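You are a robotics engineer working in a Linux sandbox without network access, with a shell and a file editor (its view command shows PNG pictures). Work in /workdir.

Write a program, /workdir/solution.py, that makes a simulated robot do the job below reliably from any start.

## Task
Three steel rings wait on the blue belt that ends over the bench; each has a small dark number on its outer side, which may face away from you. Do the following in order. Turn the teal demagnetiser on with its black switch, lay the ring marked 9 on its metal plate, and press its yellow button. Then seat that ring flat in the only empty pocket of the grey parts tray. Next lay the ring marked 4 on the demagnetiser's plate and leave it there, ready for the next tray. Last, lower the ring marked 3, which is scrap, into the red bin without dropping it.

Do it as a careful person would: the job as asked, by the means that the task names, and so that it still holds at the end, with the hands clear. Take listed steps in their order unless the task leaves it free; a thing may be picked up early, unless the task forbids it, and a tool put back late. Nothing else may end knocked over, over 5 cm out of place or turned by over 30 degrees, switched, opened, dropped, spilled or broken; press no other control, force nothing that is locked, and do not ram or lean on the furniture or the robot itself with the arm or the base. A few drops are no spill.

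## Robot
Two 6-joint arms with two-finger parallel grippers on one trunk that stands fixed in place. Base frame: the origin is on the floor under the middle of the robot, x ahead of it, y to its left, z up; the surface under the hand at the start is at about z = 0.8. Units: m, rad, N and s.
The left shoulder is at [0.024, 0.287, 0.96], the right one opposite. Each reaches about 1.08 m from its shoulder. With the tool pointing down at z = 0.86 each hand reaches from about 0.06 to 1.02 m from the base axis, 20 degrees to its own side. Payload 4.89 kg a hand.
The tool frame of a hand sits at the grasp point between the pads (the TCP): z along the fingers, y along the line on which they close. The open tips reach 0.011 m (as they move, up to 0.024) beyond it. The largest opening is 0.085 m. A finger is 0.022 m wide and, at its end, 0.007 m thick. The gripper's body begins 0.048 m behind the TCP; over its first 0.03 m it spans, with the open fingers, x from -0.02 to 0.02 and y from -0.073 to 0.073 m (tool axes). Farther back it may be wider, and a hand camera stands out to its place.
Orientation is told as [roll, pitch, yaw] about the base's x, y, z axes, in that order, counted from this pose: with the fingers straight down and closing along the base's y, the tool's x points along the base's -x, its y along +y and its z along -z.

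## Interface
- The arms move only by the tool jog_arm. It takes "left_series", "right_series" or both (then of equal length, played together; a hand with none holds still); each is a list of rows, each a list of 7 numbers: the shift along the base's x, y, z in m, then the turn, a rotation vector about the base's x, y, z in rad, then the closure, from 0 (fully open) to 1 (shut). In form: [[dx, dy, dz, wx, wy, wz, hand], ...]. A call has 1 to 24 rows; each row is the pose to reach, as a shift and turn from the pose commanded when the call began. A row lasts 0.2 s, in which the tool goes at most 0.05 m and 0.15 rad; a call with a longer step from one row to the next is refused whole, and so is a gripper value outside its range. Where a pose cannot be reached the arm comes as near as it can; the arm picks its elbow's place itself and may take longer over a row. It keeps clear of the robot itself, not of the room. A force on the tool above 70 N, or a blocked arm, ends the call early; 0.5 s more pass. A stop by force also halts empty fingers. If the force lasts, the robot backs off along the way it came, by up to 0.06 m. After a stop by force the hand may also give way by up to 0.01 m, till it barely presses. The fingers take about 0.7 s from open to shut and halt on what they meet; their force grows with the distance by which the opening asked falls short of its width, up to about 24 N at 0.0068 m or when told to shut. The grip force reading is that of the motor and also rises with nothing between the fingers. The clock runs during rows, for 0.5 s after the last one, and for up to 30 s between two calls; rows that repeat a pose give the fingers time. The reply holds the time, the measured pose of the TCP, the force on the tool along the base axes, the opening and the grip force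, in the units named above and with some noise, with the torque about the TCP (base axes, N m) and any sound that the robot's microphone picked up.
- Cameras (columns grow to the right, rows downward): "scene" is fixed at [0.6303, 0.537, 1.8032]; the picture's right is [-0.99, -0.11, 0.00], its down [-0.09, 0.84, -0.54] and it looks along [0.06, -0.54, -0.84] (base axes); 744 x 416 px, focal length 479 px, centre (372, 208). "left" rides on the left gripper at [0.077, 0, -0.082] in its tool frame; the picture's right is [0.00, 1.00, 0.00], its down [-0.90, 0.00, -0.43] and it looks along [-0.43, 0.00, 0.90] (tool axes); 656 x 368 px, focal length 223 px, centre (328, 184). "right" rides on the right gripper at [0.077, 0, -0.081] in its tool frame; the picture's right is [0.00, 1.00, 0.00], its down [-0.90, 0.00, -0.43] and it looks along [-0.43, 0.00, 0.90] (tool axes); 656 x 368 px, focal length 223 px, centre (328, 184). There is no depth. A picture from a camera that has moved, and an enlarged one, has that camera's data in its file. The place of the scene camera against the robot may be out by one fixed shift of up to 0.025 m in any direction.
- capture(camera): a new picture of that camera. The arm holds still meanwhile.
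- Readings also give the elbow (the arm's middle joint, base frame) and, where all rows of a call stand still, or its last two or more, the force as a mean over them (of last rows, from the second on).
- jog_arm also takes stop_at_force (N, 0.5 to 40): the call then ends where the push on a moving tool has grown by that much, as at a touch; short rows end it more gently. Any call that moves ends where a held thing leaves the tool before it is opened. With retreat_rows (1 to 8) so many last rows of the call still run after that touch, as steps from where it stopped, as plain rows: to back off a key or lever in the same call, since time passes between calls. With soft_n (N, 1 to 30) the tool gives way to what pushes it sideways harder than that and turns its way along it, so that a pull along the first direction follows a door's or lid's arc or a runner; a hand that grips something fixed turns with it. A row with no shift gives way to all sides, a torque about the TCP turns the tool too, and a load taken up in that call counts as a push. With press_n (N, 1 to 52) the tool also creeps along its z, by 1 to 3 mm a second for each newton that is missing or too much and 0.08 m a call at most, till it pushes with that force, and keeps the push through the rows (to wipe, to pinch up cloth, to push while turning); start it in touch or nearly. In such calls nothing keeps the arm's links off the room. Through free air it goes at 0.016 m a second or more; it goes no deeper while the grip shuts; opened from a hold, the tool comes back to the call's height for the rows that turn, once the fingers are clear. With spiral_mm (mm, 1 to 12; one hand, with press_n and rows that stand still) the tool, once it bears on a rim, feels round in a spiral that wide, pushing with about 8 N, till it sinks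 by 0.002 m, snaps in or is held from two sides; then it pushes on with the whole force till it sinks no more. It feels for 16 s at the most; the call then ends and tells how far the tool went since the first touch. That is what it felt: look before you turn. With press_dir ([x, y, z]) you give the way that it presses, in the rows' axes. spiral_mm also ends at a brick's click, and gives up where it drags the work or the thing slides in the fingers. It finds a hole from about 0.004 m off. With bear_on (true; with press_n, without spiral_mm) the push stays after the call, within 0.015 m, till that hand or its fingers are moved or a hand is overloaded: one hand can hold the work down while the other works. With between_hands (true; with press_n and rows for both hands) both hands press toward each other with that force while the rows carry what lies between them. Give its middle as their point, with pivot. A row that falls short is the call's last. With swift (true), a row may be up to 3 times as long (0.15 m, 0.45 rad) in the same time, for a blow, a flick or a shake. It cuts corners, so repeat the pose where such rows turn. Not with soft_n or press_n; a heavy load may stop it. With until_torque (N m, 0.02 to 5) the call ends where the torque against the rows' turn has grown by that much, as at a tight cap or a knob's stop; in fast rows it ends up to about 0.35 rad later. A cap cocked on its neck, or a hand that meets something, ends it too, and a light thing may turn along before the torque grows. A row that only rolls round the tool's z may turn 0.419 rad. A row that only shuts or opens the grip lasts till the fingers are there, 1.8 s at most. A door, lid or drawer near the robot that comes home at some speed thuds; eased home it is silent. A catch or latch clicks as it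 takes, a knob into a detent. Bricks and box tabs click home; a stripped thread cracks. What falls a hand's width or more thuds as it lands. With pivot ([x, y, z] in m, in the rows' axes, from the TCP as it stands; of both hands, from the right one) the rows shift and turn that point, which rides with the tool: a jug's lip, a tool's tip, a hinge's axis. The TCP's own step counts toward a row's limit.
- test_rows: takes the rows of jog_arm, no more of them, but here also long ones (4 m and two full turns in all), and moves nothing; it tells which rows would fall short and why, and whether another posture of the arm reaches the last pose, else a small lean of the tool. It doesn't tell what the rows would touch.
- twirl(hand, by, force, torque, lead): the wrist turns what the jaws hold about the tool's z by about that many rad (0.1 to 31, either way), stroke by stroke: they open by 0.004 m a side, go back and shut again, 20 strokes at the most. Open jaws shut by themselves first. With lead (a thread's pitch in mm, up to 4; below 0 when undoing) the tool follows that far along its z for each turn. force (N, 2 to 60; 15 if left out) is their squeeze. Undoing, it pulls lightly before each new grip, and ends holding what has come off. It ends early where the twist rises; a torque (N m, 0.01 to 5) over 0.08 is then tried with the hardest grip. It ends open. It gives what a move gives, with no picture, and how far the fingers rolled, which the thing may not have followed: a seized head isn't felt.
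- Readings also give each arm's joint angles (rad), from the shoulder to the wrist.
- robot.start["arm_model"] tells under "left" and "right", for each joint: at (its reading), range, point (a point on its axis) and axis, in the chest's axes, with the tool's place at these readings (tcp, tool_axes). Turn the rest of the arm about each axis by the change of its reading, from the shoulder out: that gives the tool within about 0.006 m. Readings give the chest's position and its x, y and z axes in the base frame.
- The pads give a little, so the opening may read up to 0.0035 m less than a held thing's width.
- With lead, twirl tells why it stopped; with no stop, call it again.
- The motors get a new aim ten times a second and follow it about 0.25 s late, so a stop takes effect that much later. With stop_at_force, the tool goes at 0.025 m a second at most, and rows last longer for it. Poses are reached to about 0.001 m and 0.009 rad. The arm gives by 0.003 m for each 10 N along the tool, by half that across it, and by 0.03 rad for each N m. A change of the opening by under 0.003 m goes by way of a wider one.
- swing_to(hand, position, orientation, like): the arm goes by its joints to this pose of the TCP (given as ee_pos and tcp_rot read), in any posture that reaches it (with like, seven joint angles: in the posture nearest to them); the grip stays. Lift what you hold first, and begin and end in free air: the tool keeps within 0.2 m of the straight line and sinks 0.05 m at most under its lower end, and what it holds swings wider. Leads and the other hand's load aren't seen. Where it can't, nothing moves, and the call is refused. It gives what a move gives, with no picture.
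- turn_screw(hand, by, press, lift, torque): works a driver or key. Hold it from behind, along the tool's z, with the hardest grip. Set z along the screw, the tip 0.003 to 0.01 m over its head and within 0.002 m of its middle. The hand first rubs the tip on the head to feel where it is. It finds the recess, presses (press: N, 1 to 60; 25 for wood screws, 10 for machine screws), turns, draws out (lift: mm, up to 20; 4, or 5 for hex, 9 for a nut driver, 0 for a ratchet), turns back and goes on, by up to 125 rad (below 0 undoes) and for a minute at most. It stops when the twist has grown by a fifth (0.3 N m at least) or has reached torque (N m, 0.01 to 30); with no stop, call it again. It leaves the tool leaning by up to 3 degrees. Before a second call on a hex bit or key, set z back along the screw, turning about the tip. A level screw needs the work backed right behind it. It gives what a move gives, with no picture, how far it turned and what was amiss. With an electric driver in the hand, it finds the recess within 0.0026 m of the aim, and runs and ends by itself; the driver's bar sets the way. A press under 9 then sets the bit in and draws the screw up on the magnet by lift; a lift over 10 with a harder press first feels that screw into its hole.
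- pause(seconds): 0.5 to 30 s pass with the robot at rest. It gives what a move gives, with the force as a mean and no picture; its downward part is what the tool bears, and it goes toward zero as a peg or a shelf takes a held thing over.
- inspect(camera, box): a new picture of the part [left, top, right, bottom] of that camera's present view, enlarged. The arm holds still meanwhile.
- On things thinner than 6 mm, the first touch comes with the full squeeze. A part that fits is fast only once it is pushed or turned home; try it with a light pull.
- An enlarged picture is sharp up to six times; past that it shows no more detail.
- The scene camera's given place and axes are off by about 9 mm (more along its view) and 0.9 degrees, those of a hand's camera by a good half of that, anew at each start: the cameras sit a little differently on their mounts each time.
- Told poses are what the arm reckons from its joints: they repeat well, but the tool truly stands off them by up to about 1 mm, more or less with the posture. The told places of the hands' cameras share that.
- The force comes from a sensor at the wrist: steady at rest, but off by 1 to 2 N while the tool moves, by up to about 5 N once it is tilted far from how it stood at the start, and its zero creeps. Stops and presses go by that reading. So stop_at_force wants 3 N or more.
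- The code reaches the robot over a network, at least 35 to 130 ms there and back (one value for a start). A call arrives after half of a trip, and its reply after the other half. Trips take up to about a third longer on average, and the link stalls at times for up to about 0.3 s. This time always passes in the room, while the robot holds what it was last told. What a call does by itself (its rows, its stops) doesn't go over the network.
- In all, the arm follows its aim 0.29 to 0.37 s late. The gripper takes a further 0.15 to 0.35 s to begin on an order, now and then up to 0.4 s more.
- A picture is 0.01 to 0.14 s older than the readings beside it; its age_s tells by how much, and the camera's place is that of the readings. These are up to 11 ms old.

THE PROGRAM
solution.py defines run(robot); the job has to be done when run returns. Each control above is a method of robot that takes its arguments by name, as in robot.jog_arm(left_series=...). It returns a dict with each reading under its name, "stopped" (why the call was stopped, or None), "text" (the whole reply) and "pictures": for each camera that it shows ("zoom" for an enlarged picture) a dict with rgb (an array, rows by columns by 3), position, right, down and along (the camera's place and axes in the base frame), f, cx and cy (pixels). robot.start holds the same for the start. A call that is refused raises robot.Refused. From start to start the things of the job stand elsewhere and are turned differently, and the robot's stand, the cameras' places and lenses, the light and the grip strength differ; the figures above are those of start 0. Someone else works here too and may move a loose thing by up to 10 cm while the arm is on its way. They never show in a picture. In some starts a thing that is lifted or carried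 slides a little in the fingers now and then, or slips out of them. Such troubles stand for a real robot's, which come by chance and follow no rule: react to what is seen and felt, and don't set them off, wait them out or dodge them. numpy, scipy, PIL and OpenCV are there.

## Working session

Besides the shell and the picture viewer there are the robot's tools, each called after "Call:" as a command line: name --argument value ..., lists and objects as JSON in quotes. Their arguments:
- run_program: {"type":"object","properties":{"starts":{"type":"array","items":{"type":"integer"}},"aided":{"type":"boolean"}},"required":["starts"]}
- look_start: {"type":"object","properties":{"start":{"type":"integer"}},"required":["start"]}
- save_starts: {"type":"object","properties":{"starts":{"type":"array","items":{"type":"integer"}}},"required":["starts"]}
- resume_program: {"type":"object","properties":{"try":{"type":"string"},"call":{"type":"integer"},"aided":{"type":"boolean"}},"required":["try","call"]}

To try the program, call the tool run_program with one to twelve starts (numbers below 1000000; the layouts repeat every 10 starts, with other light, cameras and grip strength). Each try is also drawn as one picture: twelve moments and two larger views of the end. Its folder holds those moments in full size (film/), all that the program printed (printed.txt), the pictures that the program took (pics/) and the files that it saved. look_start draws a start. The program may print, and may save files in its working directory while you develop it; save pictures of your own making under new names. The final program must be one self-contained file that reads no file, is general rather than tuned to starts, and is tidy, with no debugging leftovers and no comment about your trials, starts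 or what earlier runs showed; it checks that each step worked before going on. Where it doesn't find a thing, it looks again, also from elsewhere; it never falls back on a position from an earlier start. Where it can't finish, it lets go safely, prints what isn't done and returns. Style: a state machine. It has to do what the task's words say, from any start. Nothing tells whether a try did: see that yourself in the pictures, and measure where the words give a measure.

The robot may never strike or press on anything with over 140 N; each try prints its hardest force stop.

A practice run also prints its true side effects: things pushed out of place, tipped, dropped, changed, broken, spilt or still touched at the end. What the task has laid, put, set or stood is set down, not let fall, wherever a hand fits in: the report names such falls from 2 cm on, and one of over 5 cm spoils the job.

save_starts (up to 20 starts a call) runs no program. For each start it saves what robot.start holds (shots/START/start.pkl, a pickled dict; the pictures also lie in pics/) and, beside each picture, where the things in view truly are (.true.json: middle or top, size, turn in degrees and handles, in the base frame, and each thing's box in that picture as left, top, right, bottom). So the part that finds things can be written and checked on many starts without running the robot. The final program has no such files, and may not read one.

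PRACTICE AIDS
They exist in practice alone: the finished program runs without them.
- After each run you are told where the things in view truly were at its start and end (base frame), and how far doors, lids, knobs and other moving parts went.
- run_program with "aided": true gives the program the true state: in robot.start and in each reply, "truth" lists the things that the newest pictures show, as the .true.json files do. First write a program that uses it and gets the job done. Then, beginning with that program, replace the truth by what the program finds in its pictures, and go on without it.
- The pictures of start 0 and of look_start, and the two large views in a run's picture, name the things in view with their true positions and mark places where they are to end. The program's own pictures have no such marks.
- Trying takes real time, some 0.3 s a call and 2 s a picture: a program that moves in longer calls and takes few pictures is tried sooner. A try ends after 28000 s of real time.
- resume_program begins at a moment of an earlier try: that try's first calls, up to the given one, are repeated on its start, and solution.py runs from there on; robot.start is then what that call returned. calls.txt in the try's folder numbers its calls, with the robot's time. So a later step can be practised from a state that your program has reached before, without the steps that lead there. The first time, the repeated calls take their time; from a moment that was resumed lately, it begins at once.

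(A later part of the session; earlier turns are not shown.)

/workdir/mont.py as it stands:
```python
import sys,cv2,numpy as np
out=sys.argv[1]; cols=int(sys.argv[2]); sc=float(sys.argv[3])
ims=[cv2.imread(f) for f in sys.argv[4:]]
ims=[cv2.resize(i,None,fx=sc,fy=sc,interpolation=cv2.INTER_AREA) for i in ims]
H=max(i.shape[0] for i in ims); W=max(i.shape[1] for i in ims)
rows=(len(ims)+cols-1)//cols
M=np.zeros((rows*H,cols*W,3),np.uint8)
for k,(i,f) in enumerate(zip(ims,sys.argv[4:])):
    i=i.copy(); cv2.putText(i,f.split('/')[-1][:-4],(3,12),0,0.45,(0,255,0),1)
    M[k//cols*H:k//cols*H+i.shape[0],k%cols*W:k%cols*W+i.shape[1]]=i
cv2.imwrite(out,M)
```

Call:
run_program --starts '[0,1,2,3,4,5,6,7,8,9]'

```text
start 0: the program ran to its end; ended at 343 s after 218 calls; force stops 0; side effects: none; picture: runs/011_start0/film.png
truly, at the start (base frame, m): demagnetiser switch middle [0.822, 0.33, 0.862], turned to 0.0 degrees (shut 0.0, open 60.0); steel ring middle [1.081, -0.205, 0.893], turned 83.0 degrees; demagnetiser plate top [0.82, 0.2, 0.85], turned -90.0 degrees; demagnetiser pulse button middle [0.768, 0.318, 0.856], slid to -0.0 (shut 0.0, open 0.004); third tray pocket top [0.559, 0.157, 0.805], turned -90.0 degrees; steel ring middle [0.745, -0.216, 0.893], turned 111.0 degrees; steel ring middle [0.581, -0.218, 0.893], turned 106.0 degrees; reject bin top [0.323, -0.296, 0.804], turned -154.0 degrees; reject bin middle [0.323, -0.296, 0.862], turned -154.0 degrees; steel ring middle [0.559, 0.25, 0.818], turned -90.0 degrees
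truly, at the end (base frame, m): demagnetiser switch middle [0.822, 0.33, 0.862], turned to 60.0 degrees (shut 0.0, open 60.0); steel ring middle [0.559, 0.157, 0.818], turned 133.0 degrees; demagnetiser plate top [0.82, 0.2, 0.85], turned -90.0 degrees; demagnetiser pulse button middle [0.768, 0.318, 0.856], slid to -0.0 (shut 0.0, open 0.004); third tray pocket top [0.559, 0.157, 0.805], turned -90.0 degrees; steel ring middle [0.821, 0.202, 0.863], turned 110.0 degrees; steel ring middle [0.307, -0.303, 0.817], turned 106.0 degrees; reject bin top [0.323, -0.296, 0.804], turned -154.0 degrees; steel ring middle [0.558, 0.343, 0.818], turned -90.0 degrees; bench scale middle [0.61, 0.52, 0.809], turned -90.0 degrees; reject bin middle [0.323, -0.296, 0.862], turned -154.0 degrees; steel ring middle [0.651, 0.343, 0.818], turned -39.0 degrees; height gauge lever middle [0.648, -0.693, 0.938], turned to -0.0 degrees (shut 0.0, open 60.0); steel ring middle [0.559, 0.25, 0.818], turned -90.0 degrees; parts tray middle [0.605, 0.25, 0.809], turned -90.0 degrees; steel ring middle [0.652, 0.25, 0.818], turned -22.0 degrees
truly, parts that move: demagnetiser switch turns from 0 (shut) to 60 (open) degrees: 0 at the start, 0 to 60 on the way, 60 at the end; demagnetiser pulse button slides from 0 (shut) to 4 (open) mm: -0 at the start, -0 to 3.4 on the way, -0 at the end; height gauge lever turns from 0 (shut) to 60 (open) degrees: -0 at the start, -0 to -0 on the way, -0 at the end; gauge platen slides from 0 (shut) to 55 (open) mm: -0 at the start, -0 to -0 on the way, -0 at the end; height gauge zero button slides from 0 (shut) to 4 (open) mm: -0 at the start, -0 to -0 on the way, -0 at the end; bench scale tare button slides from 0 (shut) to 2 (open) mm: -0 at the start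, -0 to -0 on the way, -0 at the end; ramp roller turns from 0 (shut) to 360 (open) degrees: 0 at the start, 0 to 0 on the way, 0 at the end; ramp roller turns from 0 (shut) to 360 (open) degrees: 0 at the start, 0 to 0 on the way, 0 at the end
lay_first_ring: the right hand did not get to its pose (the held thing left the tool)
The job is done.

start 1: the program ran to its end; ended at 330 s after 203 calls; force stops 0; side effects: none; picture: runs/011_start1/film.png
truly, at the start (base frame, m): demagnetiser switch middle [0.822, 0.23, 0.862], turned to 0.0 degrees (shut 0.0, open 60.0); steel ring middle [0.872, -0.29, 0.893], turned -146.0 degrees; demagnetiser plate top [0.82, 0.1, 0.85], turned -90.0 degrees; demagnetiser pulse button middle [0.768, 0.218, 0.856], slid to -0.0 (shut 0.0, open 0.004); third tray pocket top [0.559, 0.057, 0.805], turned -90.0 degrees; steel ring middle [0.752, -0.339, 0.893], turned 88.0 degrees; steel ring middle [0.649, -0.325, 0.893], turned -169.0 degrees; reject bin top [0.333, -0.416, 0.804], turned -158.0 degrees; steel ring middle [0.559, 0.15, 0.818], turned -90.0 degrees; steel ring middle [0.559, 0.243, 0.818], turned -90.0 degrees; steel ring middle [0.652, 0.15, 0.818], turned -22.0 degrees; parts tray middle [0.605, 0.15, 0.809], turned -90.0 degrees; steel ring middle [0.652, 0.243, 0.818], turned -39.0 degrees; steel ring middle [0.652, 0.057, 0.818], turned -90.0 degrees; bench scale tare button middle [0.524, 0.365, 0.819], slid to -0.0 (shut 0.0, open 0.002); reject bin middle [0.333, -0.416, 0.862], turned -158.0 degrees
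truly, at the end (base frame, m): demagnetiser switch middle [0.822, 0.23, 0.862], turned to 60.0 degrees (shut 0.0, open 60.0); steel ring middle [0.56, 0.057, 0.818], turned -145.0 degrees; demagnetiser plate top [0.82, 0.1, 0.85], turned -90.0 degrees; demagnetiser pulse button middle [0.768, 0.218, 0.856], slid to -0.0 (shut 0.0, open 0.004); third tray pocket top [0.558, 0.057, 0.805], turned -90.0 degrees; steel ring middle [0.82, 0.099, 0.863], turned 88.0 degrees; steel ring middle [0.314, -0.422, 0.817], turned -166.0 degrees; reject bin top [0.333, -0.416, 0.804], turned -158.0 degrees; bench scale tare button middle [0.524, 0.365, 0.819], slid to -0.0 (shut 0.0, open 0.002); reject bin middle [0.333, -0.416, 0.862], turned -158.0 degrees; bench scale middle [0.61, 0.42, 0.809], turned -90.0 degrees; steel ring middle [0.558, 0.243, 0.818], turned -90.0 degrees; steel ring middle [0.651, 0.243, 0.818], turned -39.0 degrees; steel ring middle [0.558, 0.15, 0.818], turned -90.0 degrees
truly, parts that move: demagnetiser switch turns from 0 (shut) to 60 (open) degrees: 0 at the start, 0 to 60 on the way, 60 at the end; demagnetiser pulse button slides from 0 (shut) to 4 (open) mm: -0 at the start, -0 to 3.5 on the way, -0 at the end; bench scale tare button slides from 0 (shut) to 2 (open) mm: -0 at the start, -0 to -0 on the way, -0 at the end; ramp roller turns from 0 (shut) to 360 (open) degrees: 0 at the start, 0 to 0 on the way, 0 at the end; ramp roller turns from 0 (shut) to 360 (open) degrees: 0 at the start, 0 to 0 on the way, 0 at the end; ramp roller turns from 0 (shut) to 360 (open) degrees: 0 at the start, 0 to 0 on the way, 0 at the end; ramp roller turns from 0 (shut) to 360 (open) degrees: 0 at the start, 0 to 0 on the way, 0 at the end; ramp roller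 turns from 0 (shut) to 360 (open) degrees: 0 at the start, 0 to 0 on the way, 0 at the end
lay_first_ring: the right hand did not get to its pose (the held thing left the tool)
The job is done.

start 2: the program ran to its end; ended at 297 s after 185 calls; force stops 0; side effects: ring was dropped, not set down; picture: runs/011_start2/film.png
truly, at the start (base frame, m): demagnetiser switch middle [0.772, 0.28, 0.862], turned to 0.0 degrees (shut 0.0, open 60.0); steel ring middle [1.107, -0.283, 0.893], turned 177.0 degrees; demagnetiser plate top [0.77, 0.15, 0.85], turned -90.0 degrees; demagnetiser pulse button middle [0.718, 0.268, 0.856], slid to -0.0 (shut 0.0, open 0.004); third tray pocket top [0.509, 0.107, 0.805], turned -90.0 degrees; steel ring middle [0.679, -0.269, 0.893], turned -86.0 degrees; steel ring middle [0.504, -0.257, 0.893], turned -167.0 degrees; reject bin top [0.314, -0.358, 0.804], turned 170.0 degrees; steel ring middle [0.509, 0.2, 0.818], turned -90.0 degrees; steel ring middle [0.509, 0.293, 0.818], turned -90.0 degrees; steel ring middle [0.602, 0.2, 0.818], turned -22.0 degrees; steel ring middle [0.602, 0.293, 0.818], turned -39.0 degrees; parts tray middle [0.555, 0.2, 0.809], turned -90.0 degrees; steel ring middle [0.602, 0.107, 0.818], turned -90.0 degrees; bench scale tare button middle [0.474, 0.415, 0.819], slid to -0.0 (shut 0.0, open 0.002); bench scale middle [0.56, 0.47, 0.809], turned -90.0 degrees
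truly, at the end (base frame, m): demagnetiser switch middle [0.772, 0.28, 0.862], turned to 60.0 degrees (shut 0.0, open 60.0); steel ring middle [0.509, 0.107, 0.818], turned -113.0 degrees; demagnetiser plate top [0.77, 0.15, 0.85], turned -90.0 degrees; demagnetiser pulse button middle [0.718, 0.268, 0.856], slid to -0.0 (shut 0.0, open 0.004); third tray pocket top [0.509, 0.107, 0.805], turned -90.0 degrees; steel ring middle [0.77, 0.151, 0.863], turned -87.0 degrees; steel ring middle [0.321, -0.344, 0.817], turned -164.0 degrees; reject bin top [0.314, -0.358, 0.804], turned 170.0 degrees; bench scale middle [0.56, 0.47, 0.809], turned -90.0 degrees; steel ring middle [0.509, 0.293, 0.818], turned -90.0 degrees; reject bin middle [0.314, -0.358, 0.862], turned 170.0 degrees; steel ring middle [0.602, 0.293, 0.818], turned -39.0 degrees; height gauge lever middle [0.598, -0.743, 0.938], turned to -0.0 degrees (shut 0.0, open 60.0); steel ring middle [0.509, 0.2, 0.818], turned -90.0 degrees; steel ring middle [0.602, 0.2, 0.818], turned -22.0 degrees; parts tray middle [0.555, 0.2, 0.809], turned -90.0 degrees
truly, parts that move: demagnetiser switch turns from 0 (shut) to 60 (open) degrees: 0 at the start, 0 to 60 on the way, 60 at the end; demagnetiser pulse button slides from 0 (shut) to 4 (open) mm: -0 at the start, -0 to 3.5 on the way, -0 at the end; bench scale tare button slides from 0 (shut) to 2 (open) mm: -0 at the start, -0 to -0 on the way, -0 at the end; height gauge lever turns from 0 (shut) to 60 (open) degrees: -0 at the start, -0 to -0 on the way, -0 at the end; ramp roller turns from 0 (shut) to 360 (open) degrees: 0 at the start, 0 to 0 on the way, 0 at the end; ramp roller turns from 0 (shut) to 360 (open) degrees: 0 at the start, 0 to 0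 on the way, 0 at the end; ramp roller turns from 0 (shut) to 360 (open) degrees: 0 at the start, 0 to 0 on the way, 0 at the end; ramp roller turns from 0 (shut) to 360 (open) degrees: 0 at the start, 0 to 0 on the way, 0 at the end
scrap_third_ring: the left hand did not get to its pose (the held thing left the tool)
The job is done.

start 3: the program ran to its end; ended at 521 s after 326 calls; force stops 0; side effects: none; picture: runs/011_start3/film.png
truly, at the start (base frame, m): demagnetiser switch middle [0.822, 0.23, 0.862], turned to 0.0 degrees (shut 0.0, open 60.0); steel ring middle [0.862, -0.298, 0.893], turned -127.0 degrees; demagnetiser plate top [0.82, 0.1, 0.85], turned -90.0 degrees; demagnetiser pulse button middle [0.768, 0.218, 0.856], slid to -0.0 (shut 0.0, open 0.004); third tray pocket top [0.559, 0.057, 0.805], turned -90.0 degrees; steel ring middle [0.73, -0.294, 0.893], turned 31.0 degrees; steel ring middle [0.57, -0.285, 0.893], turned 101.0 degrees; reject bin top [0.331, -0.288, 0.804], turned 165.0 degrees; steel ring middle [0.559, 0.15, 0.818], turned -90.0 degrees; steel ring middle [0.559, 0.243, 0.818], turned -90.0 degrees; steel ring middle [0.652, 0.15, 0.818], turned -22.0 degrees; parts tray middle [0.605, 0.15, 0.809], turned -90.0 degrees; steel ring middle [0.652, 0.243, 0.818], turned -39.0 degrees; steel ring middle [0.652, 0.057, 0.818], turned -90.0 degrees; bench scale tare button middle [0.524, 0.365, 0.819], slid to -0.0 (shut 0.0, open 0.002); reject bin middle [0.331, -0.288, 0.862], turned 165.0 degrees
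truly, at the end (base frame, m): demagnetiser switch middle [0.822, 0.23, 0.862], turned to 60.0 degrees (shut 0.0, open 60.0); steel ring middle [0.828, -0.061, 0.905], turned -110.0 degrees; demagnetiser plate top [0.82, 0.1, 0.85], turned -90.0 degrees; demagnetiser pulse button middle [0.768, 0.218, 0.856], slid to -0.0 (shut 0.0, open 0.004); third tray pocket top [0.559, 0.057, 0.805], turned -90.0 degrees; steel ring middle [0.73, -0.294, 0.893], turned 31.0 degrees; steel ring middle [0.57, -0.285, 0.893], turned 101.0 degrees; reject bin top [0.331, -0.288, 0.804], turned 165.0 degrees; bench scale tare button middle [0.524, 0.365, 0.819], slid to -0.0 (shut 0.0, open 0.002); bench scale middle [0.61, 0.42, 0.809], turned -90.0 degrees; reject bin middle [0.331, -0.288, 0.862], turned 165.0 degrees; steel ring middle [0.559, 0.243, 0.818], turned -90.0 degrees; steel ring middle [0.652, 0.243, 0.818], turned -39.0 degrees; steel ring middle [0.559, 0.15, 0.818], turned -90.0 degrees
truly, parts that move: demagnetiser switch turns from 0 (shut) to 60 (open) degrees: 0 at the start, 0 to 60 on the way, 60 at the end; demagnetiser pulse button slides from 0 (shut) to 4 (open) mm: -0 at the start, -0 to -0 on the way, -0 at the end; bench scale tare button slides from 0 (shut) to 2 (open) mm: -0 at the start, -0 to -0 on the way, -0 at the end; ramp roller turns from 0 (shut) to 360 (open) degrees: 0 at the start, 0 to 0 on the way, 0 at the end; ramp roller turns from 0 (shut) to 360 (open) degrees: 0 at the start, 0 to 0 on the way, 0 at the end; ramp roller turns from 0 (shut) to 360 (open) degrees: 0 at the start, 0 to 0 on the way, 0 at the end; ramp roller turns from 0 (shut) to 360 (open) degrees: 0 at the start, 0 to 0 on the way, 0 at the end; ramp roller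 turns from 0 (shut) to 360 (open) degrees: 0 at the start, 0 to 0 on the way, 0 at the end
lay_first_ring: the right hand did not get to its pose (the held thing left the tool)
lay_first_ring: ring 9 was not found again
lay_first_ring: ring 9 was not found again
lay_first_ring: ring 9 was not found again
lay_first_ring: ring 9 was not found again
lay_first_ring: ring 9 was not found again
lay_first_ring: ring 9 was not found again
lay_first_ring: ring 9 was not found again
Not done: lay ring 9 on the plate; press the yellow button; seat ring 9 in the tray; lay ring 4 on the plate; lower ring 3 into the bin

start 4: the program ran to its end; ended at 314 s after 205 calls; force stops 0; side effects: none; picture: runs/011_start4/film.png
truly, at the start (base frame, m): demagnetiser switch middle [0.822, 0.23, 0.862], turned to 0.0 degrees (shut 0.0, open 60.0); steel ring middle [1.05, -0.312, 0.893], turned 53.0 degrees; demagnetiser plate top [0.82, 0.1, 0.85], turned -90.0 degrees; demagnetiser pulse button middle [0.768, 0.218, 0.856], slid to -0.0 (shut 0.0, open 0.004); third tray pocket top [0.559, 0.057, 0.805], turned -90.0 degrees; steel ring middle [0.78, -0.314, 0.893], turned -98.0 degrees; steel ring middle [0.561, -0.291, 0.893], turned -56.0 degrees; steel ring middle [0.559, 0.15, 0.818], turned -90.0 degrees; reject bin middle [0.336, -0.42, 0.862], turned -134.0 degrees; steel ring middle [0.559, 0.243, 0.818], turned -90.0 degrees; parts tray middle [0.605, 0.15, 0.809], turned -90.0 degrees; steel ring middle [0.652, 0.15, 0.818], turned -22.0 degrees; steel ring middle [0.652, 0.057, 0.818], turned -90.0 degrees; steel ring middle [0.652, 0.243, 0.818], turned -39.0 degrees
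truly, at the end (base frame, m): demagnetiser switch middle [0.822, 0.23, 0.862], turned to 60.0 degrees (shut 0.0, open 60.0); steel ring middle [0.559, 0.056, 0.818], turned 52.0 degrees; demagnetiser plate top [0.82, 0.1, 0.85], turned -90.0 degrees; demagnetiser pulse button middle [0.768, 0.218, 0.856], slid to -0.0 (shut 0.0, open 0.004); third tray pocket top [0.559, 0.057, 0.805], turned -90.0 degrees; steel ring middle [0.82, 0.1, 0.863], turned -98.0 degrees; steel ring middle [0.322, -0.433, 0.817], turned -159.0 degrees; reject bin top [0.336, -0.42, 0.804], turned -134.0 degrees; bench scale tare button middle [0.524, 0.365, 0.819], slid to -0.0 (shut 0.0, open 0.002); reject bin middle [0.336, -0.42, 0.862], turned -134.0 degrees; bench scale middle [0.61, 0.42, 0.809], turned -90.0 degrees; steel ring middle [0.559, 0.243, 0.818], turned -90.0 degrees; steel ring middle [0.652, 0.243, 0.818], turned -39.0 degrees; steel ring middle [0.559, 0.15, 0.818], turned -90.0 degrees
truly, parts that move: demagnetiser switch turns from 0 (shut) to 60 (open) degrees: 0 at the start, 0 to 60 on the way, 60 at the end; demagnetiser pulse button slides from 0 (shut) to 4 (open) mm: -0 at the start, -0 to 3.4 on the way, -0 at the end; bench scale tare button slides from 0 (shut) to 2 (open) mm: -0 at the start, -0 to -0 on the way, -0 at the end; ramp roller turns from 0 (shut) to 360 (open) degrees: 0 at the start, 0 to 0 on the way, 0 at the end; ramp roller turns from 0 (shut) to 360 (open) degrees: 0 at the start, 0 to 0 on the way, 0 at the end; ramp roller turns from 0 (shut) to 360 (open) degrees: 0 at the start, 0 to 0 on the way, 0 at the end; ramp roller turns from 0 (shut) to 360 (open) degrees: 0 at the start, 0 to 0 on the way, 0 at the end; ramp roller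 turns from 0 (shut) to 360 (open) degrees: 0 at the start, 0 to 0 on the way, 0 at the end
seat_first_ring: the left hand did not get to its pose (the held thing left the tool)
The job is done.

start 5: the program ran to its end; ended at 341 s after 212 calls; force stops 0; side effects: none; picture: runs/011_start5/film.png
truly, at the start (base frame, m): demagnetiser switch middle [0.872, 0.23, 0.862], turned to 0.0 degrees (shut 0.0, open 60.0); steel ring middle [0.973, -0.292, 0.893], turned 124.0 degrees; demagnetiser plate top [0.87, 0.1, 0.85], turned -90.0 degrees; demagnetiser pulse button middle [0.818, 0.218, 0.856], slid to -0.0 (shut 0.0, open 0.004); third tray pocket top [0.609, 0.057, 0.805], turned -90.0 degrees; steel ring middle [0.81, -0.289, 0.893], turned 99.0 degrees; steel ring middle [0.617, -0.308, 0.893], turned 31.0 degrees; reject bin top [0.378, -0.469, 0.804], turned 46.0 degrees; steel ring middle [0.609, 0.15, 0.818], turned -90.0 degrees; steel ring middle [0.609, 0.243, 0.818], turned -90.0 degrees; reject bin middle [0.378, -0.469, 0.862], turned 46.0 degrees; parts tray middle [0.655, 0.15, 0.809], turned -90.0 degrees; steel ring middle [0.702, 0.15, 0.818], turned -22.0 degrees; steel ring middle [0.702, 0.243, 0.818], turned -39.0 degrees; bench scale tare button middle [0.574, 0.365, 0.819], slid to -0.0 (shut 0.0, open 0.002); steel ring middle [0.702, 0.057, 0.818], turned -90.0 degrees
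truly, at the end (base frame, m): demagnetiser switch middle [0.872, 0.23, 0.862], turned to 60.0 degrees (shut 0.0, open 60.0); steel ring middle [0.609, 0.057, 0.818], turned 122.0 degrees; demagnetiser plate top [0.87, 0.1, 0.85], turned -90.0 degrees; demagnetiser pulse button middle [0.818, 0.218, 0.856], slid to -0.0 (shut 0.0, open 0.004); third tray pocket top [0.609, 0.057, 0.805], turned -90.0 degrees; steel ring middle [0.87, 0.101, 0.863], turned 99.0 degrees; steel ring middle [0.365, -0.483, 0.817], turned 37.0 degrees; reject bin top [0.378, -0.469, 0.804], turned 46.0 degrees; reject bin middle [0.378, -0.469, 0.862], turned 46.0 degrees; bench scale tare button middle [0.574, 0.365, 0.819], slid to -0.0 (shut 0.0, open 0.002); bench scale middle [0.66, 0.42, 0.809], turned -90.0 degrees; steel ring middle [0.609, 0.243, 0.818], turned -90.0 degrees; steel ring middle [0.702, 0.243, 0.818], turned -39.0 degrees; steel ring middle [0.609, 0.15, 0.818], turned -90.0 degrees
truly, parts that move: demagnetiser switch turns from 0 (shut) to 60 (open) degrees: 0 at the start, 0 to 60 on the way, 60 at the end; demagnetiser pulse button slides from 0 (shut) to 4 (open) mm: -0 at the start, -0 to 3.4 on the way, -0 at the end; bench scale tare button slides from 0 (shut) to 2 (open) mm: -0 at the start, -0 to -0 on the way, -0 at the end; ramp roller turns from 0 (shut) to 360 (open) degrees: 0 at the start, 0 to 0 on the way, 0 at the end; ramp roller turns from 0 (shut) to 360 (open) degrees: 0 at the start, 0 to 0 on the way, 0 at the end; ramp roller turns from 0 (shut) to 360 (open) degrees: 0 at the start, 0 to 0 on the way, 0 at the end; ramp roller turns from 0 (shut) to 360 (open) degrees: 0 at the start, 0 to 0 on the way, 0 at the end; ramp roller turns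 from 0 (shut) to 360 (open) degrees: 0 at the start, 0 to 0 on the way, 0 at the end
seat_first_ring: the left hand did not get to its pose (the held thing left the tool)
The job is done.

start 6: the program ran to its end; ended at 265 s after 177 calls; force stops 0; side effects: none; picture: runs/011_start6/film.png
truly, at the start (base frame, m): demagnetiser switch middle [0.822, 0.28, 0.862], turned to 0.0 degrees (shut 0.0, open 60.0); steel ring middle [1.032, -0.273, 0.893], turned -2.0 degrees; demagnetiser plate top [0.82, 0.15, 0.85], turned -90.0 degrees; demagnetiser pulse button middle [0.768, 0.268, 0.856], slid to -0.0 (shut 0.0, open 0.004); third tray pocket top [0.559, 0.107, 0.805], turned -90.0 degrees; steel ring middle [0.793, -0.256, 0.893], turned 120.0 degrees; steel ring middle [0.576, -0.253, 0.893], turned 77.0 degrees; reject bin top [0.331, -0.436, 0.804], turned 82.0 degrees; steel ring middle [0.559, 0.293, 0.818], turned -90.0 degrees; steel ring middle [0.559, 0.2, 0.818], turned -90.0 degrees; steel ring middle [0.652, 0.293, 0.818], turned -39.0 degrees; steel ring middle [0.652, 0.2, 0.818], turned -22.0 degrees; parts tray middle [0.605, 0.2, 0.809], turned -90.0 degrees; bench scale tare button middle [0.524, 0.415, 0.819], slid to -0.0 (shut 0.0, open 0.002); steel ring middle [0.652, 0.107, 0.818], turned -90.0 degrees; bench scale middle [0.61, 0.47, 0.809], turned -90.0 degrees
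truly, at the end (base frame, m): demagnetiser switch middle [0.822, 0.28, 0.862], turned to 60.0 degrees (shut 0.0, open 60.0); steel ring middle [0.583, 0.111, 0.832], turned 0.0 degrees; demagnetiser plate top [0.82, 0.15, 0.85], turned -90.0 degrees; demagnetiser pulse button middle [0.768, 0.268, 0.856], slid to -0.0 (shut 0.0, open 0.004); third tray pocket top [0.559, 0.107, 0.805], turned -90.0 degrees; steel ring middle [0.793, -0.256, 0.893], turned 120.0 degrees; steel ring middle [0.576, -0.253, 0.893], turned 77.0 degrees; reject bin top [0.331, -0.436, 0.804], turned 82.0 degrees; bench scale tare button middle [0.524, 0.415, 0.819], slid to -0.0 (shut 0.0, open 0.002); reject bin middle [0.331, -0.436, 0.862], turned 82.0 degrees; bench scale middle [0.61, 0.47, 0.809], turned -90.0 degrees; steel ring middle [0.559, 0.293, 0.818], turned -90.0 degrees; steel ring middle [0.652, 0.293, 0.818], turned -39.0 degrees; steel ring middle [0.559, 0.2, 0.818], turned -90.0 degrees; height gauge lever middle [0.648, -0.743, 0.938], turned to -0.0 degrees (shut 0.0, open 60.0); parts tray middle [0.605, 0.2, 0.809], turned -90.0 degrees
truly, parts that move: demagnetiser switch turns from 0 (shut) to 60 (open) degrees: 0 at the start, 0 to 60 on the way, 60 at the end; demagnetiser pulse button slides from 0 (shut) to 4 (open) mm: -0 at the start, -0 to 3.4 on the way, -0 at the end; bench scale tare button slides from 0 (shut) to 2 (open) mm: -0 at the start, -0 to -0 on the way, -0 at the end; spray bottle trigger turns from 0 (shut) to 20 (open) degrees: -0 at the start, -0 to -0 on the way, -0 at the end; height gauge lever turns from 0 (shut) to 60 (open) degrees: -0 at the start, -0 to -0 on the way, -0 at the end; ramp roller turns from 0 (shut) to 360 (open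) degrees: 0 at the start, 0 to 0 on the way, 0 at the end; ramp roller turns from 0 (shut) to 360 (open) degrees: 0 at the start, 0 to 0 on the way, 0 at the end; ramp roller turns from 0 (shut) to 360 (open) degrees: 0 at the start, 0 to 0 on the way, 0 at the end
seat_first_ring: the left hand did not get to its pose (the held thing left the tool)
seat_first_ring: ring 9 is not where it was
seat_first_ring: no grip takes ring 9 to the pocket
seat_first_ring: ring 9 is not where it was
seat_first_ring: no grip takes ring 9 to the pocket
seat_first_ring: ring 9 is not where it was
seat_first_ring: no grip takes ring 9 to the pocket
seat_first_ring: ring 9 is not where it was
Not done: seat ring 9 in the tray; lay ring 4 on the plate; lower ring 3 into the bin

start 7: the program ran to its end; ended at 402 s after 254 calls; force stops 0; side effects: none; picture: runs/011_start7/film.png
truly, at the start (base frame, m): demagnetiser switch middle [0.822, 0.23, 0.862], turned to 0.0 degrees (shut 0.0, open 60.0); steel ring middle [0.896, -0.308, 0.893], turned -161.0 degrees; demagnetiser plate top [0.82, 0.1, 0.85], turned -90.0 degrees; demagnetiser pulse button middle [0.768, 0.218, 0.856], slid to -0.0 (shut 0.0, open 0.004); third tray pocket top [0.559, 0.057, 0.805], turned -90.0 degrees; steel ring middle [0.693, -0.319, 0.893], turned 118.0 degrees; steel ring middle [0.569, -0.331, 0.893], turned 5.0 degrees; reject bin top [0.329, -0.126, 0.804], turned 65.0 degrees; steel ring middle [0.559, 0.243, 0.818], turned -90.0 degrees; steel ring middle [0.559, 0.15, 0.818], turned -90.0 degrees; steel ring middle [0.652, 0.243, 0.818], turned -39.0 degrees; parts tray middle [0.605, 0.15, 0.809], turned -90.0 degrees; steel ring middle [0.652, 0.15, 0.818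], turned -22.0 degrees; bench scale tare button middle [0.524, 0.365, 0.819], slid to -0.0 (shut 0.0, open 0.002); steel ring middle [0.652, 0.057, 0.818], turned -90.0 degrees; reject bin middle [0.329, -0.126, 0.862], turned 65.0 degrees
truly, at the end (base frame, m): demagnetiser switch middle [0.822, 0.23, 0.862], turned to 60.0 degrees (shut 0.0, open 60.0); steel ring middle [0.558, 0.057, 0.818], turned -161.0 degrees; demagnetiser plate top [0.82, 0.1, 0.85], turned -90.0 degrees; demagnetiser pulse button middle [0.768, 0.218, 0.856], slid to -0.0 (shut 0.0, open 0.004); third tray pocket top [0.559, 0.057, 0.805], turned -90.0 degrees; steel ring middle [0.821, 0.101, 0.863], turned 106.0 degrees; steel ring middle [0.32, -0.143, 0.817], turned 6.0 degrees; reject bin top [0.329, -0.126, 0.804], turned 65.0 degrees; bench scale tare button middle [0.524, 0.365, 0.819], slid to -0.0 (shut 0.0, open 0.002); bench scale middle [0.61, 0.42, 0.809], turned -90.0 degrees; steel ring middle [0.559, 0.243, 0.818], turned -90.0 degrees; steel ring middle [0.652, 0.243, 0.818], turned -39.0 degrees; steel ring middle [0.559, 0.15, 0.818], turned -90.0 degrees
truly, parts that move: demagnetiser switch turns from 0 (shut) to 60 (open) degrees: 0 at the start, 0 to 60 on the way, 60 at the end; demagnetiser pulse button slides from 0 (shut) to 4 (open) mm: -0 at the start, -0 to 3.4 on the way, -0 at the end; bench scale tare button slides from 0 (shut) to 2 (open) mm: -0 at the start, -0 to -0 on the way, -0 at the end; ramp roller turns from 0 (shut) to 360 (open) degrees: 0 at the start, 0 to 0 on the way, 0 at the end; ramp roller turns from 0 (shut) to 360 (open) degrees: 0 at the start, 0 to 0 on the way, 0 at the end; ramp roller turns from 0 (shut) to 360 (open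) degrees: 0 at the start, 0 to 0 on the way, 0 at the end; ramp roller turns from 0 (shut) to 360 (open) degrees: 0 at the start, 0 to 0 on the way, 0 at the end; ramp roller turns from 0 (shut) to 360 (open) degrees: 0 at the start, 0 to 0 on the way, 0 at the end
lay_second_ring: the right hand did not get to its pose (the held thing left the tool)
lay_second_ring: the hand met something beside ring 4
lay_second_ring: the hand met something beside ring 4
lay_second_ring: the hand met something beside ring 4
scrap_third_ring: ring 3 is not where it was
The job is done.

start 8: the program ran to its end; ended at 634 s after 418 calls; force stops 0; side effects: none; picture: runs/011_start8/film.png
truly, at the start (base frame, m): demagnetiser switch middle [0.822, 0.23, 0.862], turned to 0.0 degrees (shut 0.0, open 60.0); steel ring middle [0.957, -0.334, 0.893], turned -5.0 degrees; demagnetiser plate top [0.82, 0.1, 0.85], turned -90.0 degrees; demagnetiser pulse button middle [0.768, 0.218, 0.856], slid to -0.0 (shut 0.0, open 0.004); third tray pocket top [0.559, 0.057, 0.805], turned -90.0 degrees; steel ring middle [0.723, -0.3, 0.893], turned 9.0 degrees; steel ring middle [0.607, -0.31, 0.893], turned -20.0 degrees; reject bin top [0.35, -0.224, 0.804], turned -52.0 degrees; steel ring middle [0.559, 0.243, 0.818], turned -90.0 degrees; steel ring middle [0.559, 0.15, 0.818], turned -90.0 degrees; bench scale tare button middle [0.524, 0.365, 0.819], slid to -0.0 (shut 0.0, open 0.002); steel ring middle [0.652, 0.243, 0.818], turned -39.0 degrees; parts tray middle [0.605, 0.15, 0.809], turned -90.0 degrees; steel ring middle [0.652, 0.15, 0.818], turned -22.0 degrees; reject bin middle [0.35, -0.224, 0.862], turned -52.0 degrees; bench scale middle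 [0.61, 0.42, 0.809], turned -90.0 degrees
truly, at the end (base frame, m): demagnetiser switch middle [0.822, 0.23, 0.862], turned to 60.0 degrees (shut 0.0, open 60.0); steel ring middle [0.559, 0.057, 0.818], turned -4.0 degrees; demagnetiser plate top [0.82, 0.1, 0.85], turned -90.0 degrees; demagnetiser pulse button middle [0.768, 0.218, 0.856], slid to -0.0 (shut 0.0, open 0.004); third tray pocket top [0.559, 0.057, 0.805], turned -90.0 degrees; steel ring middle [0.794, -0.008, 0.84], turned -5.0 degrees; steel ring middle [0.607, -0.31, 0.893], turned -20.0 degrees; reject bin top [0.35, -0.224, 0.804], turned -52.0 degrees; bench scale tare button middle [0.524, 0.365, 0.819], slid to -0.0 (shut 0.0, open 0.002); bench scale middle [0.61, 0.42, 0.809], turned -90.0 degrees; steel ring middle [0.559, 0.243, 0.818], turned -90.0 degrees; reject bin middle [0.35, -0.224, 0.862], turned -52.0 degrees; steel ring middle [0.652, 0.243, 0.818], turned -39.0 degrees; steel ring middle [0.559, 0.15, 0.818], turned -90.0 degrees
truly, parts that move: demagnetiser switch turns from 0 (shut) to 60 (open) degrees: 0 at the start, 0 to 60 on the way, 60 at the end; demagnetiser pulse button slides from 0 (shut) to 4 (open) mm: -0 at the start, -0 to 3.4 on the way, -0 at the end; bench scale tare button slides from 0 (shut) to 2 (open) mm: -0 at the start, -0 to -0 on the way, -0 at the end; ramp roller turns from 0 (shut) to 360 (open) degrees: 0 at the start, 0 to 0 on the way, 0 at the end; ramp roller turns from 0 (shut) to 360 (open) degrees: 0 at the start, 0 to 0 on the way, 0 at the end; ramp roller turns from 0 (shut) to 360 (open) degrees: 0 at the start, 0 to 0 on the way, 0 at the end; ramp roller turns from 0 (shut) to 360 (open) degrees: 0 at the start, 0 to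 0 on the way, 0 at the end; ramp roller turns from 0 (shut) to 360 (open) degrees: 0 at the start, 0 to 0 on the way, 0 at the end
lay_second_ring: the right hand did not get to its pose (the held thing left the tool)
lay_second_ring: ring 4 was not found again
lay_second_ring: ring 4 was not found again
lay_second_ring: ring 4 was not found again
lay_second_ring: ring 4 was not found again
lay_second_ring: ring 4 was not found again
lay_second_ring: ring 4 was not found again
lay_second_ring: ring 4 was not found again
Not done: lay ring 4 on the plate; lower ring 3 into the bin

start 9: the program ran to its end; ended at 382 s after 254 calls; force stops 0; side effects: none; picture: runs/011_start9/film.png
truly, at the start (base frame, m): demagnetiser switch middle [0.872, 0.28, 0.862], turned to 0.0 degrees (shut 0.0, open 60.0); steel ring middle [0.882, -0.241, 0.893], turned 104.0 degrees; demagnetiser plate top [0.87, 0.15, 0.85], turned -90.0 degrees; demagnetiser pulse button middle [0.818, 0.268, 0.856], slid to -0.0 (shut 0.0, open 0.004); third tray pocket top [0.609, 0.107, 0.805], turned -90.0 degrees; steel ring middle [0.745, -0.26, 0.893], turned -65.0 degrees; steel ring middle [0.657, -0.26, 0.893], turned -20.0 degrees; reject bin top [0.438, -0.181, 0.804], turned -19.0 degrees; reject bin middle [0.438, -0.181, 0.862], turned -19.0 degrees; steel ring middle [0.609, 0.293, 0.818], turned -90.0 degrees; steel ring middle [0.609, 0.2, 0.818], turned -90.0 degrees
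truly, at the end (base frame, m): demagnetiser switch middle [0.872, 0.28, 0.862], turned to 60.0 degrees (shut 0.0, open 60.0); steel ring middle [0.609, 0.107, 0.818], turned 104.0 degrees; demagnetiser plate top [0.87, 0.15, 0.85], turned -90.0 degrees; demagnetiser pulse button middle [0.818, 0.268, 0.856], slid to -0.0 (shut 0.0, open 0.004); third tray pocket top [0.609, 0.107, 0.805], turned -90.0 degrees; steel ring middle [0.87, 0.151, 0.863], turned -66.0 degrees; steel ring middle [0.42, -0.175, 0.817], turned -77.0 degrees; reject bin top [0.438, -0.181, 0.804], turned -19.0 degrees; bench scale tare button middle [0.574, 0.415, 0.819], slid to -0.0 (shut 0.0, open 0.002); steel ring middle [0.609, 0.293, 0.818], turned -90.0 degrees; bench scale middle [0.66, 0.47, 0.809], turned -90.0 degrees; reject bin middle [0.438, -0.181, 0.862], turned -19.0 degrees; steel ring middle [0.702, 0.293, 0.818], turned -39.0 degrees; steel ring middle [0.609, 0.2, 0.818], turned -90.0 degrees; height gauge lever middle [0.698, -0.743, 0.938], turned to -0.0 degrees (shut 0.0, open 60.0); parts tray middle [0.655, 0.2, 0.809], turned -90.0 degrees
truly, parts that move: demagnetiser switch turns from 0 (shut) to 60 (open) degrees: 0 at the start, 0 to 60 on the way, 60 at the end; demagnetiser pulse button slides from 0 (shut) to 4 (open) mm: -0 at the start, -0 to 3.4 on the way, -0 at the end; height gauge lever turns from 0 (shut) to 60 (open) degrees: -0 at the start, -0 to -0 on the way, -0 at the end; bench scale tare button slides from 0 (shut) to 2 (open) mm: -0 at the start, -0 to -0 on the way, -0 at the end; gauge block drawer slides from 0 (shut) to 360 (open) mm: 0 at the start, 0 to 0 on the way, 0 at the end; ramp roller turns from 0 (shut) to 360 (open) degrees: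 0 at the start, 0 to 0 on the way, 0 at the end; ramp roller turns from 0 (shut) to 360 (open) degrees: 0 at the start, 0 to 0 on the way, 0 at the end; ramp roller turns from 0 (shut) to 360 (open) degrees: 0 at the start, 0 to 0 on the way, 0 at the end
scrap_third_ring: the right hand did not get to its pose (the held thing left the tool)
scrap_third_ring: the ring no longer sits well in the fingers
set_down: the ring no longer sits well in the fingers
set_down: the ring no longer sits well in the fingers
set_down: ring 3 does not lie flat on its old place
The job is done.
```

```bash
cd /workdir && for s in 3 6 8 9 7; do echo == $s; grep -A42 DROP runs/011_start$s/trace.txt | cut -c1-150 | grep -v "jog.*op 0.0[78].. *$" | head -42; done
```

```text
== 3
DROP at [ 0.836 -0.06   0.974  5.941  0.348]
   . set_opening r t=124 (0.085,) -> 0.0852 grip 0.0 F[-0.1 -0.3  0.5] 
   . set_opening r t=126 (0.0,) -> 0.0280 grip 32.5 F[-0.4 -1.4  4.9] 
lay_first_ring: the right hand did not get to its pose (the held thing left the tool)
   . jog r t=127 [0.8358 -0.0598 0.9767 | 340 20.0] F[-0.3 -1.9  0.8] M[-0.1   0.05  0.06] op 0.0280 {'stop_at_force': 4} stopped in row 3 (right hand
   . set_opening r t=129 (0.085,) -> 0.0852 grip 0.1 F[-0.5 -0.1  0.3] 
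lay_first_ring: ring 9 was not found again
lay_first_ring: ring 9 was not found again
lay_first_ring: ring 9 was not found again
lay_first_ring: ring 9 was not found again
lay_first_ring: ring 9 was not found again
lay_first_ring: ring 9 was not found again
lay_first_ring: ring 9 was not found again
Not done: lay ring 9 on the plate; press the yellow button; seat ring 9 in the tray; lay ring 4 on the plate; lower ring 3 into the bin
== 6
DROP at [ 5.86e-01  1.11e-01  9.75e-01  2.36e+00 -2.00e-03]
   . set_opening l t=193 (0.085,) -> 0.0853 grip 0.0 F[-0.4 -0.3  0.3] 
   . set_opening l t=195 (0.0,) -> 0.0000 grip 29.7 F[-0.1 -0.5  0.3] 
seat_first_ring: the left hand did not get to its pose (the held thing left the tool)
   . set_opening l t=197 (0.085,) -> 0.0853 grip 0.0 F[-0.1 -0.3  0.4] 
   . sight (0.5785 0.1115 0.8457 y1 t25.4) 
   . search (0.5785 0.1115 0.8457 y1 t25.4) 
   . plan the pocket right pick 165 lean 0 drop 135 
   . sight None at [0.578 0.112 0.846] 
seat_first_ring: ring 9 is not where it was
   . sight (0.5780 0.1115 0.8470 y1 t27.0) 
   . search (0.5780 0.1115 0.8470 y1 t27.0) 
   . plan the pocket None 
   . plan the belt None cpu 3.2
seat_first_ring: no grip takes ring 9 to the pocket
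   . sight (0.5778 0.1116 0.8475 y1 t27.9) 
   . search (0.5778 0.1116 0.8475 y1 t27.9) 
   . plan the pocket left pick 165 lean 0 drop 135 
   . sight None at [0.578 0.112 0.848] 
seat_first_ring: ring 9 is not where it was
   . sight (0.5778 0.1116 0.8471 y1 t27.2) 
   . search (0.5778 0.1116 0.8471 y1 t27.2) 
   . plan the pocket None 
   . plan the belt None cpu 2.9
seat_first_ring: no grip takes ring 9 to the pocket
   . sight (0.5779 0.1118 0.8470 y1 t27.0) 
   . search (0.5779 0.1118 0.8470 y1 t27.0) 
   . plan the pocket left pick 165 lean 0 drop 135 
   . sight None at [0.578 0.112 0.847] 
seat_first_ring: ring 9 is not where it was
   . sight (0.5779 0.1118 0.8475 y1 t27.6) 
   . search (0.5779 0.1118 0.8475 y1 t27.6) 
   . plan the pocket None 
   . plan the belt None cpu 3.0
seat_first_ring: no grip takes ring 9 to the pocket
   . sight (0.5777 0.1116 0.8475 y1 t27.8) 
   . search (0.5777 0.1116 0.8475 y1 t27.8) 
   . plan the pocket right pick 165 lean 0 drop 135 
   . sight None at [0.578 0.112 0.848] 
seat_first_ring: ring 9 is not where it was
Not done: seat ring 9 in the tray; lay ring 4 on the plate; lower ring 3 into the bin
== 8
DROP at [0.807 0.046 0.975 1.485 0.342]
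   . set_opening r t=229 (0.085,) -> 0.0851 grip 0.1 F[-0.7 -0.9 -0.7] 
   . set_opening r t=231 (0.0,) -> 0.0000 grip 17.7 F[-0.8 -0.7 -0.6] 
lay_second_ring: the right hand did not get to its pose (the held thing left the tool)
   . set_opening r t=233 (0.085,) -> 0.0851 grip 0.1 F[-0.7 -0.6 -0.9] 
lay_second_ring: ring 4 was not found again
lay_second_ring: ring 4 was not found again
lay_second_ring: ring 4 was not found again
lay_second_ring: ring 4 was not found again
lay_second_ring: ring 4 was not found again
lay_second_ring: ring 4 was not found again
lay_second_ring: ring 4 was not found again
Not done: lay ring 4 on the plate; lower ring 3 into the bin
== 9
DROP at [ 0.54  -0.219  0.986  2.797  0.227]
   . set_opening r t=281 (0.085,) -> 0.0851 grip 0.1 F[-0.2 -0.8  0.3] 
   . set_opening r t=283 (0.0,) -> 0.0000 grip 21.5 F[-0.2 -0.7  0.5] 
scrap_third_ring: the right hand did not get to its pose (the held thing left the tool)
   . set_opening r t=285 (0.085,) -> 0.0847 grip 0.0 F[-0.5 -0.7  0.6] 
   . locate_bin [ 0.4386 -0.1814  0.8   ] 250.5 
   . sight (0.5915 -0.2301 0.9187 y32 t22.0) 
   . search (0.5915 -0.2301 0.9187 y32 t22.0) cpu 2.1
   . plan the bin right pick 150 lean 13 drop 160 
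   . sight (0.5913 -0.2301 0.9185 y32 t21.9) 
   . jog r t=308 [0.5909 -0.2297 0.9436 | 150 34.8] F[ 0.2 -0.6  0.3] M[0.04 0.02 0.  ] op 0.0847 {'stop_at_force': 5}   
   . sight (0.5913 -0.2301 0.9188 y32 t21.8) 
   . jog r t=312 [0.5900 -0.2297 0.9168 | 150 35.2] F[ 0.  -0.4  0.6] M[ 0.01 -0.04  0.  ] op 0.0847 {'stop_at_force': 5}   
   . sight (0.5909 -0.2301 0.9184 y32 t21.8) 
   . set_opening r t=314 (0.0,) -> 0.0801 grip 25.9 F[ 0.2 -0.6  0.4] 
   . sight None at [ 0.59  -0.23   0.978] 
scrap_third_ring: the ring no longer sits well in the fingers
   . sight None at [ 0.59  -0.23   0.978] 
set_down: the ring no longer sits well in the fingers
   . sight None at [ 0.59  -0.23   0.978] 
set_down: the ring no longer sits well in the fingers
   . sight (0.5914 -0.2299 0.9769 y32 t21.8) 
   . holding_pose [0.5909 -0.2298 0.9164 | 85 13.3] 
   . sight (0.5916 -0.2298 0.9651 y-34 t0.9) 
   . holding_pose [0.5908 -0.2308 0.9166 | 85 13.2] 
   . jog r t=327 [0.5902 -0.2307 0.9181 | 85 13.1] F[ 0.5 -0.8 -1.5] M[0.08 0.06 0.02] op 0.0801 {'stop_at_force': 5} stopped in row 11 (right hand): 
   . set_opening r t=328 (0.085,) -> 0.0851 grip 0.1 F[ 0.3 -0.5  0.7] 
   . sight (0.5934 -0.2303 0.9137 y-34 t12.5) 
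set_down: ring 3 does not lie flat on its old place
   . locate_bin [ 0.4383 -0.182   0.8   ] 250.5 
   . plan the bin right pick 205 lean 13 drop 160 
   . sight (0.5933 -0.2306 0.9136 y-34 t12.5) 
   . jog r t=344 [0.5931 -0.2306 0.9379 | 205 24.4] F[-0.2 -0.2 -0.1] M[ 0.   -0.03  0.  ] op 0.0851 {'stop_at_force': 5}   
   . sight (0.5934 -0.2305 0.9134 y-34 t12.4) 
   . jog r t=347 [0.5931 -0.2303 0.9110 | 205 24.4] F[-0.7  0.   0.2] M[ 0.   -0.12  0.03] op 0.0851 {'stop_at_force': 5}   
   . sight (0.5932 -0.2306 0.9131 y-34 t12.1) 
   . set_opening r t=349 (0.0,) -> 0.0808 grip 25.5 F[-0.5  0.1  0.4] 
   . sight (0.5933 -0.2306 0.9770 y-34 t11.9) 
== 7
DROP at [ 0.757 -0.11   0.975  1.483  0.349]
   . set_opening r t=239 (0.085,) -> 0.0850 grip 0.0 F[-1.   0.9  0.8] 
   . set_opening r t=241 (0.0,) -> 0.0000 grip 33.0 F[-1.3  0.7  0.6] 
lay_second_ring: the right hand did not get to its pose (the held thing left the tool)
   . set_opening r t=244 (0.085,) -> 0.0850 grip 0.0 F[-0.8  0.6  0.7] 
   . sight (0.7657 -0.0873 0.9057 y106 t0.1) 
   . search (0.7657 -0.0873 0.9057 y106 t0.1) 
   . plan the plate left pick 180 lean 0 drop 180 
   . sight (0.7667 -0.0867 0.9071 y106 t0.5) 
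   . jog l t=261 [0.7667 -0.0869 0.9292 | 180 0.0] F[ 0.  -0.1  1.1] M[ 0.03  0.01 -0.01] op 0.0850 {'stop_at_force': 5}   
   . sight (0.7667 -0.0865 0.9072 y106 t0.2) 
   . jog l t=264 [0.7669 -0.0869 0.9090 | 180 -0.0] F[ 0.  -0.6  1.4] M[ 0.08 -0.02 -0.01] op 0.0850 {'stop_at_force': 5} stopped in row 7 (left hand)
   . sight (0.7666 -0.0867 0.9072 y106 t0.4) 
lay_second_ring: the hand met something beside ring 4
   . plan the plate left pick 200 lean 0 drop 200 
   . sight (0.7667 -0.0867 0.9068 y106 t0.4) 
   . jog l t=276 [0.7672 -0.0866 0.9285 | 200 0.1] F[-0.7 -0.6  0.2] M[ 0.08 -0.09  0.  ] op 0.0850 {'stop_at_force': 5}   
   . sight (0.7665 -0.0867 0.9070 y106 t0.4) 
   . jog l t=279 [0.7665 -0.0867 0.9085 | 200 0.0] F[-0.3  0.3  1.5] M[-0.06 -0.02  0.01] op 0.0850 {'stop_at_force': 5} stopped in row 7 (left hand):
   . sight (0.7667 -0.0867 0.9072 y106 t0.4) 
lay_second_ring: the hand met something beside ring 4
   . plan the plate left pick 220 lean 0 drop 220 
   . sight (0.7666 -0.0867 0.9067 y106 t0.5) 
   . jog l t=290 [0.7665 -0.0859 0.9288 | 220 0.1] F[-0.3 -0.2  0.1] M[ 0.02 -0.03  0.  ] op 0.0850 {'stop_at_force': 5}   
   . sight (0.7666 -0.0869 0.9066 y106 t0.6) 
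   . jog l t=293 [0.7660 -0.0869 0.9089 | 220 0.0] F[ 1.5 -0.3  1.2] M[ 0.02  0.18 -0.02] op 0.0850 {'stop_at_force': 5} stopped in row 7 (left hand):
   . sight (0.7666 -0.0867 0.9072 y106 t0.6) 
lay_second_ring: the hand met something beside ring 4
   . plan the plate left pick 240 lean 0 drop 240 
   . sight (0.7665 -0.0870 0.9072 y106 t0.4) 
   . jog l t=305 [0.7671 -0.0869 0.9288 | 240 0.1] F[-0.1  0.3  0.2] M[-0.04 -0.02  0.  ] op 0.0850 {'stop_at_force': 5}   
   . sight (0.7666 -0.0868 0.9071 y106 t0.5) 
   . jog l t=308 [0.7667 -0.0869 0.9026 | 240 -0.1] F[-1.   0.8  1. ] M[-0.13 -0.16  0.  ] op 0.0850 {'stop_at_force': 5}   
   . sight (0.7665 -0.0869 0.9067 y106 t0.4) 
   . set_opening l t=311 (0.0,) -> 0.0796 grip 41.2 F[-0.9 -0.4  0. ] 
   . sight (0.7662 -0.0867 0.9787 y106 t0.6) 
   . holding_pose [0.8208 0.0997 0.8719 | 240 0.3] 
   . sight (0.8212 0.0993 0.9230 y106 t0.3) 
   . holding_pose [0.8210 0.0999 0.8719 | 240 0.0] 
```

```bash
cd /workdir && for s in 3 6 8 9; do echo == $s; ls runs/011_start$s/pics/*.png | xargs -n1 basename | tail -n +38 | head -50 | tr '\n' ' '; echo; done
```

```text
== 3
110_right.png 111_zoom.png 113_right.png 114_zoom.png 116_right.png 117_zoom.png 120_right.png 121_zoom.png 125_left.png 126_zoom.png 128_left.png 129_zoom.png 132_left.png 133_zoom.png 135_left.png 136_zoom.png 138_left.png 139_zoom.png 143_right.png 144_zoom.png 146_right.png 147_zoom.png 150_right.png 151_zoom.png 153_right.png 154_zoom.png 156_right.png 157_zoom.png 160_right.png 161_zoom.png 164_left.png 165_zoom.png 168_left.png 169_zoom.png 171_left.png 172_zoom.png 174_left.png 175_zoom.png 177_left.png 178_zoom.png 182_right.png 183_zoom.png 185_right.png 186_zoom.png 189_right.png 190_zoom.png 192_right.png 193_zoom.png 195_right.png 196_zoom.png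 
== 6
104_zoom.png 111_zoom.png 116_left.png 117_zoom.png 119_zoom.png 120_zoom.png 131_zoom.png 133_left.png 134_zoom.png 137_zoom.png 141_zoom.png 144_zoom.png 148_zoom.png 155_left.png 156_zoom.png 157_zoom.png 161_zoom.png 167_left.png 168_zoom.png 169_zoom.png 172_left.png 173_zoom.png 174_zoom.png 177_zoom.png 180_left.png 181_zoom.png 182_zoom.png 185_left.png 186_zoom.png 187_zoom.png 190_zoom.png 193_left.png 194_zoom.png 195_zoom.png 198_left.png 199_zoom.png 200_zoom.png 204_zoom.png 
== 8
107_zoom.png 114_left.png 115_zoom.png 117_zoom.png 118_zoom.png 130_zoom.png 132_left.png 133_zoom.png 136_zoom.png 140_zoom.png 143_zoom.png 147_zoom.png 150_left.png 151_zoom.png 159_zoom.png 165_zoom.png 168_zoom.png 172_zoom.png 175_zoom.png 183_left.png 184_zoom.png 187_left.png 188_zoom.png 190_left.png 191_zoom.png 193_left.png 194_zoom.png 196_left.png 197_zoom.png 200_left.png 201_zoom.png 204_right.png 205_zoom.png 207_right.png 208_zoom.png 211_right.png 212_zoom.png 214_right.png 215_zoom.png 217_right.png 218_zoom.png 220_right.png 221_zoom.png 225_left.png 226_zoom.png 228_left.png 229_zoom.png 231_left.png 232_zoom.png 235_left.png 
== 9
090_zoom.png 094_zoom.png 097_zoom.png 101_zoom.png 104_zoom.png 109_zoom.png 116_zoom.png 121_left.png 122_zoom.png 124_zoom.png 125_zoom.png 136_zoom.png 138_left.png 139_zoom.png 142_zoom.png 146_zoom.png 149_zoom.png 153_zoom.png 157_left.png 158_zoom.png 166_zoom.png 172_zoom.png 175_zoom.png 179_zoom.png 182_zoom.png 186_zoom.png 193_zoom.png 197_right.png 200_zoom.png 203_zoom.png 206_zoom.png 210_zoom.png 216_right.png 218_right.png 219_zoom.png 222_right.png 223_zoom.png 225_right.png 226_zoom.png 228_right.png 229_zoom.png 230_zoom.png 233_zoom.png 236_zoom.png 240_zoom.png 243_zoom.png 244_zoom.png 245_zoom.png 246_zoom.png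 249_zoom.png 
```

```bash
cd /workdir && python3 mont.py v/a.png 3 0.7 runs/011_start3/pics/{110_right,111_zoom,126_zoom}.png runs/011_start6/pics/{156_zoom,157_zoom,161_zoom}.png runs/011_start8/pics/{183_left,184_zoom,205_zoom}.png runs/011_start9/pics/{240_zoom,243_zoom,246_zoom}.png
```

```text
(no output)
```

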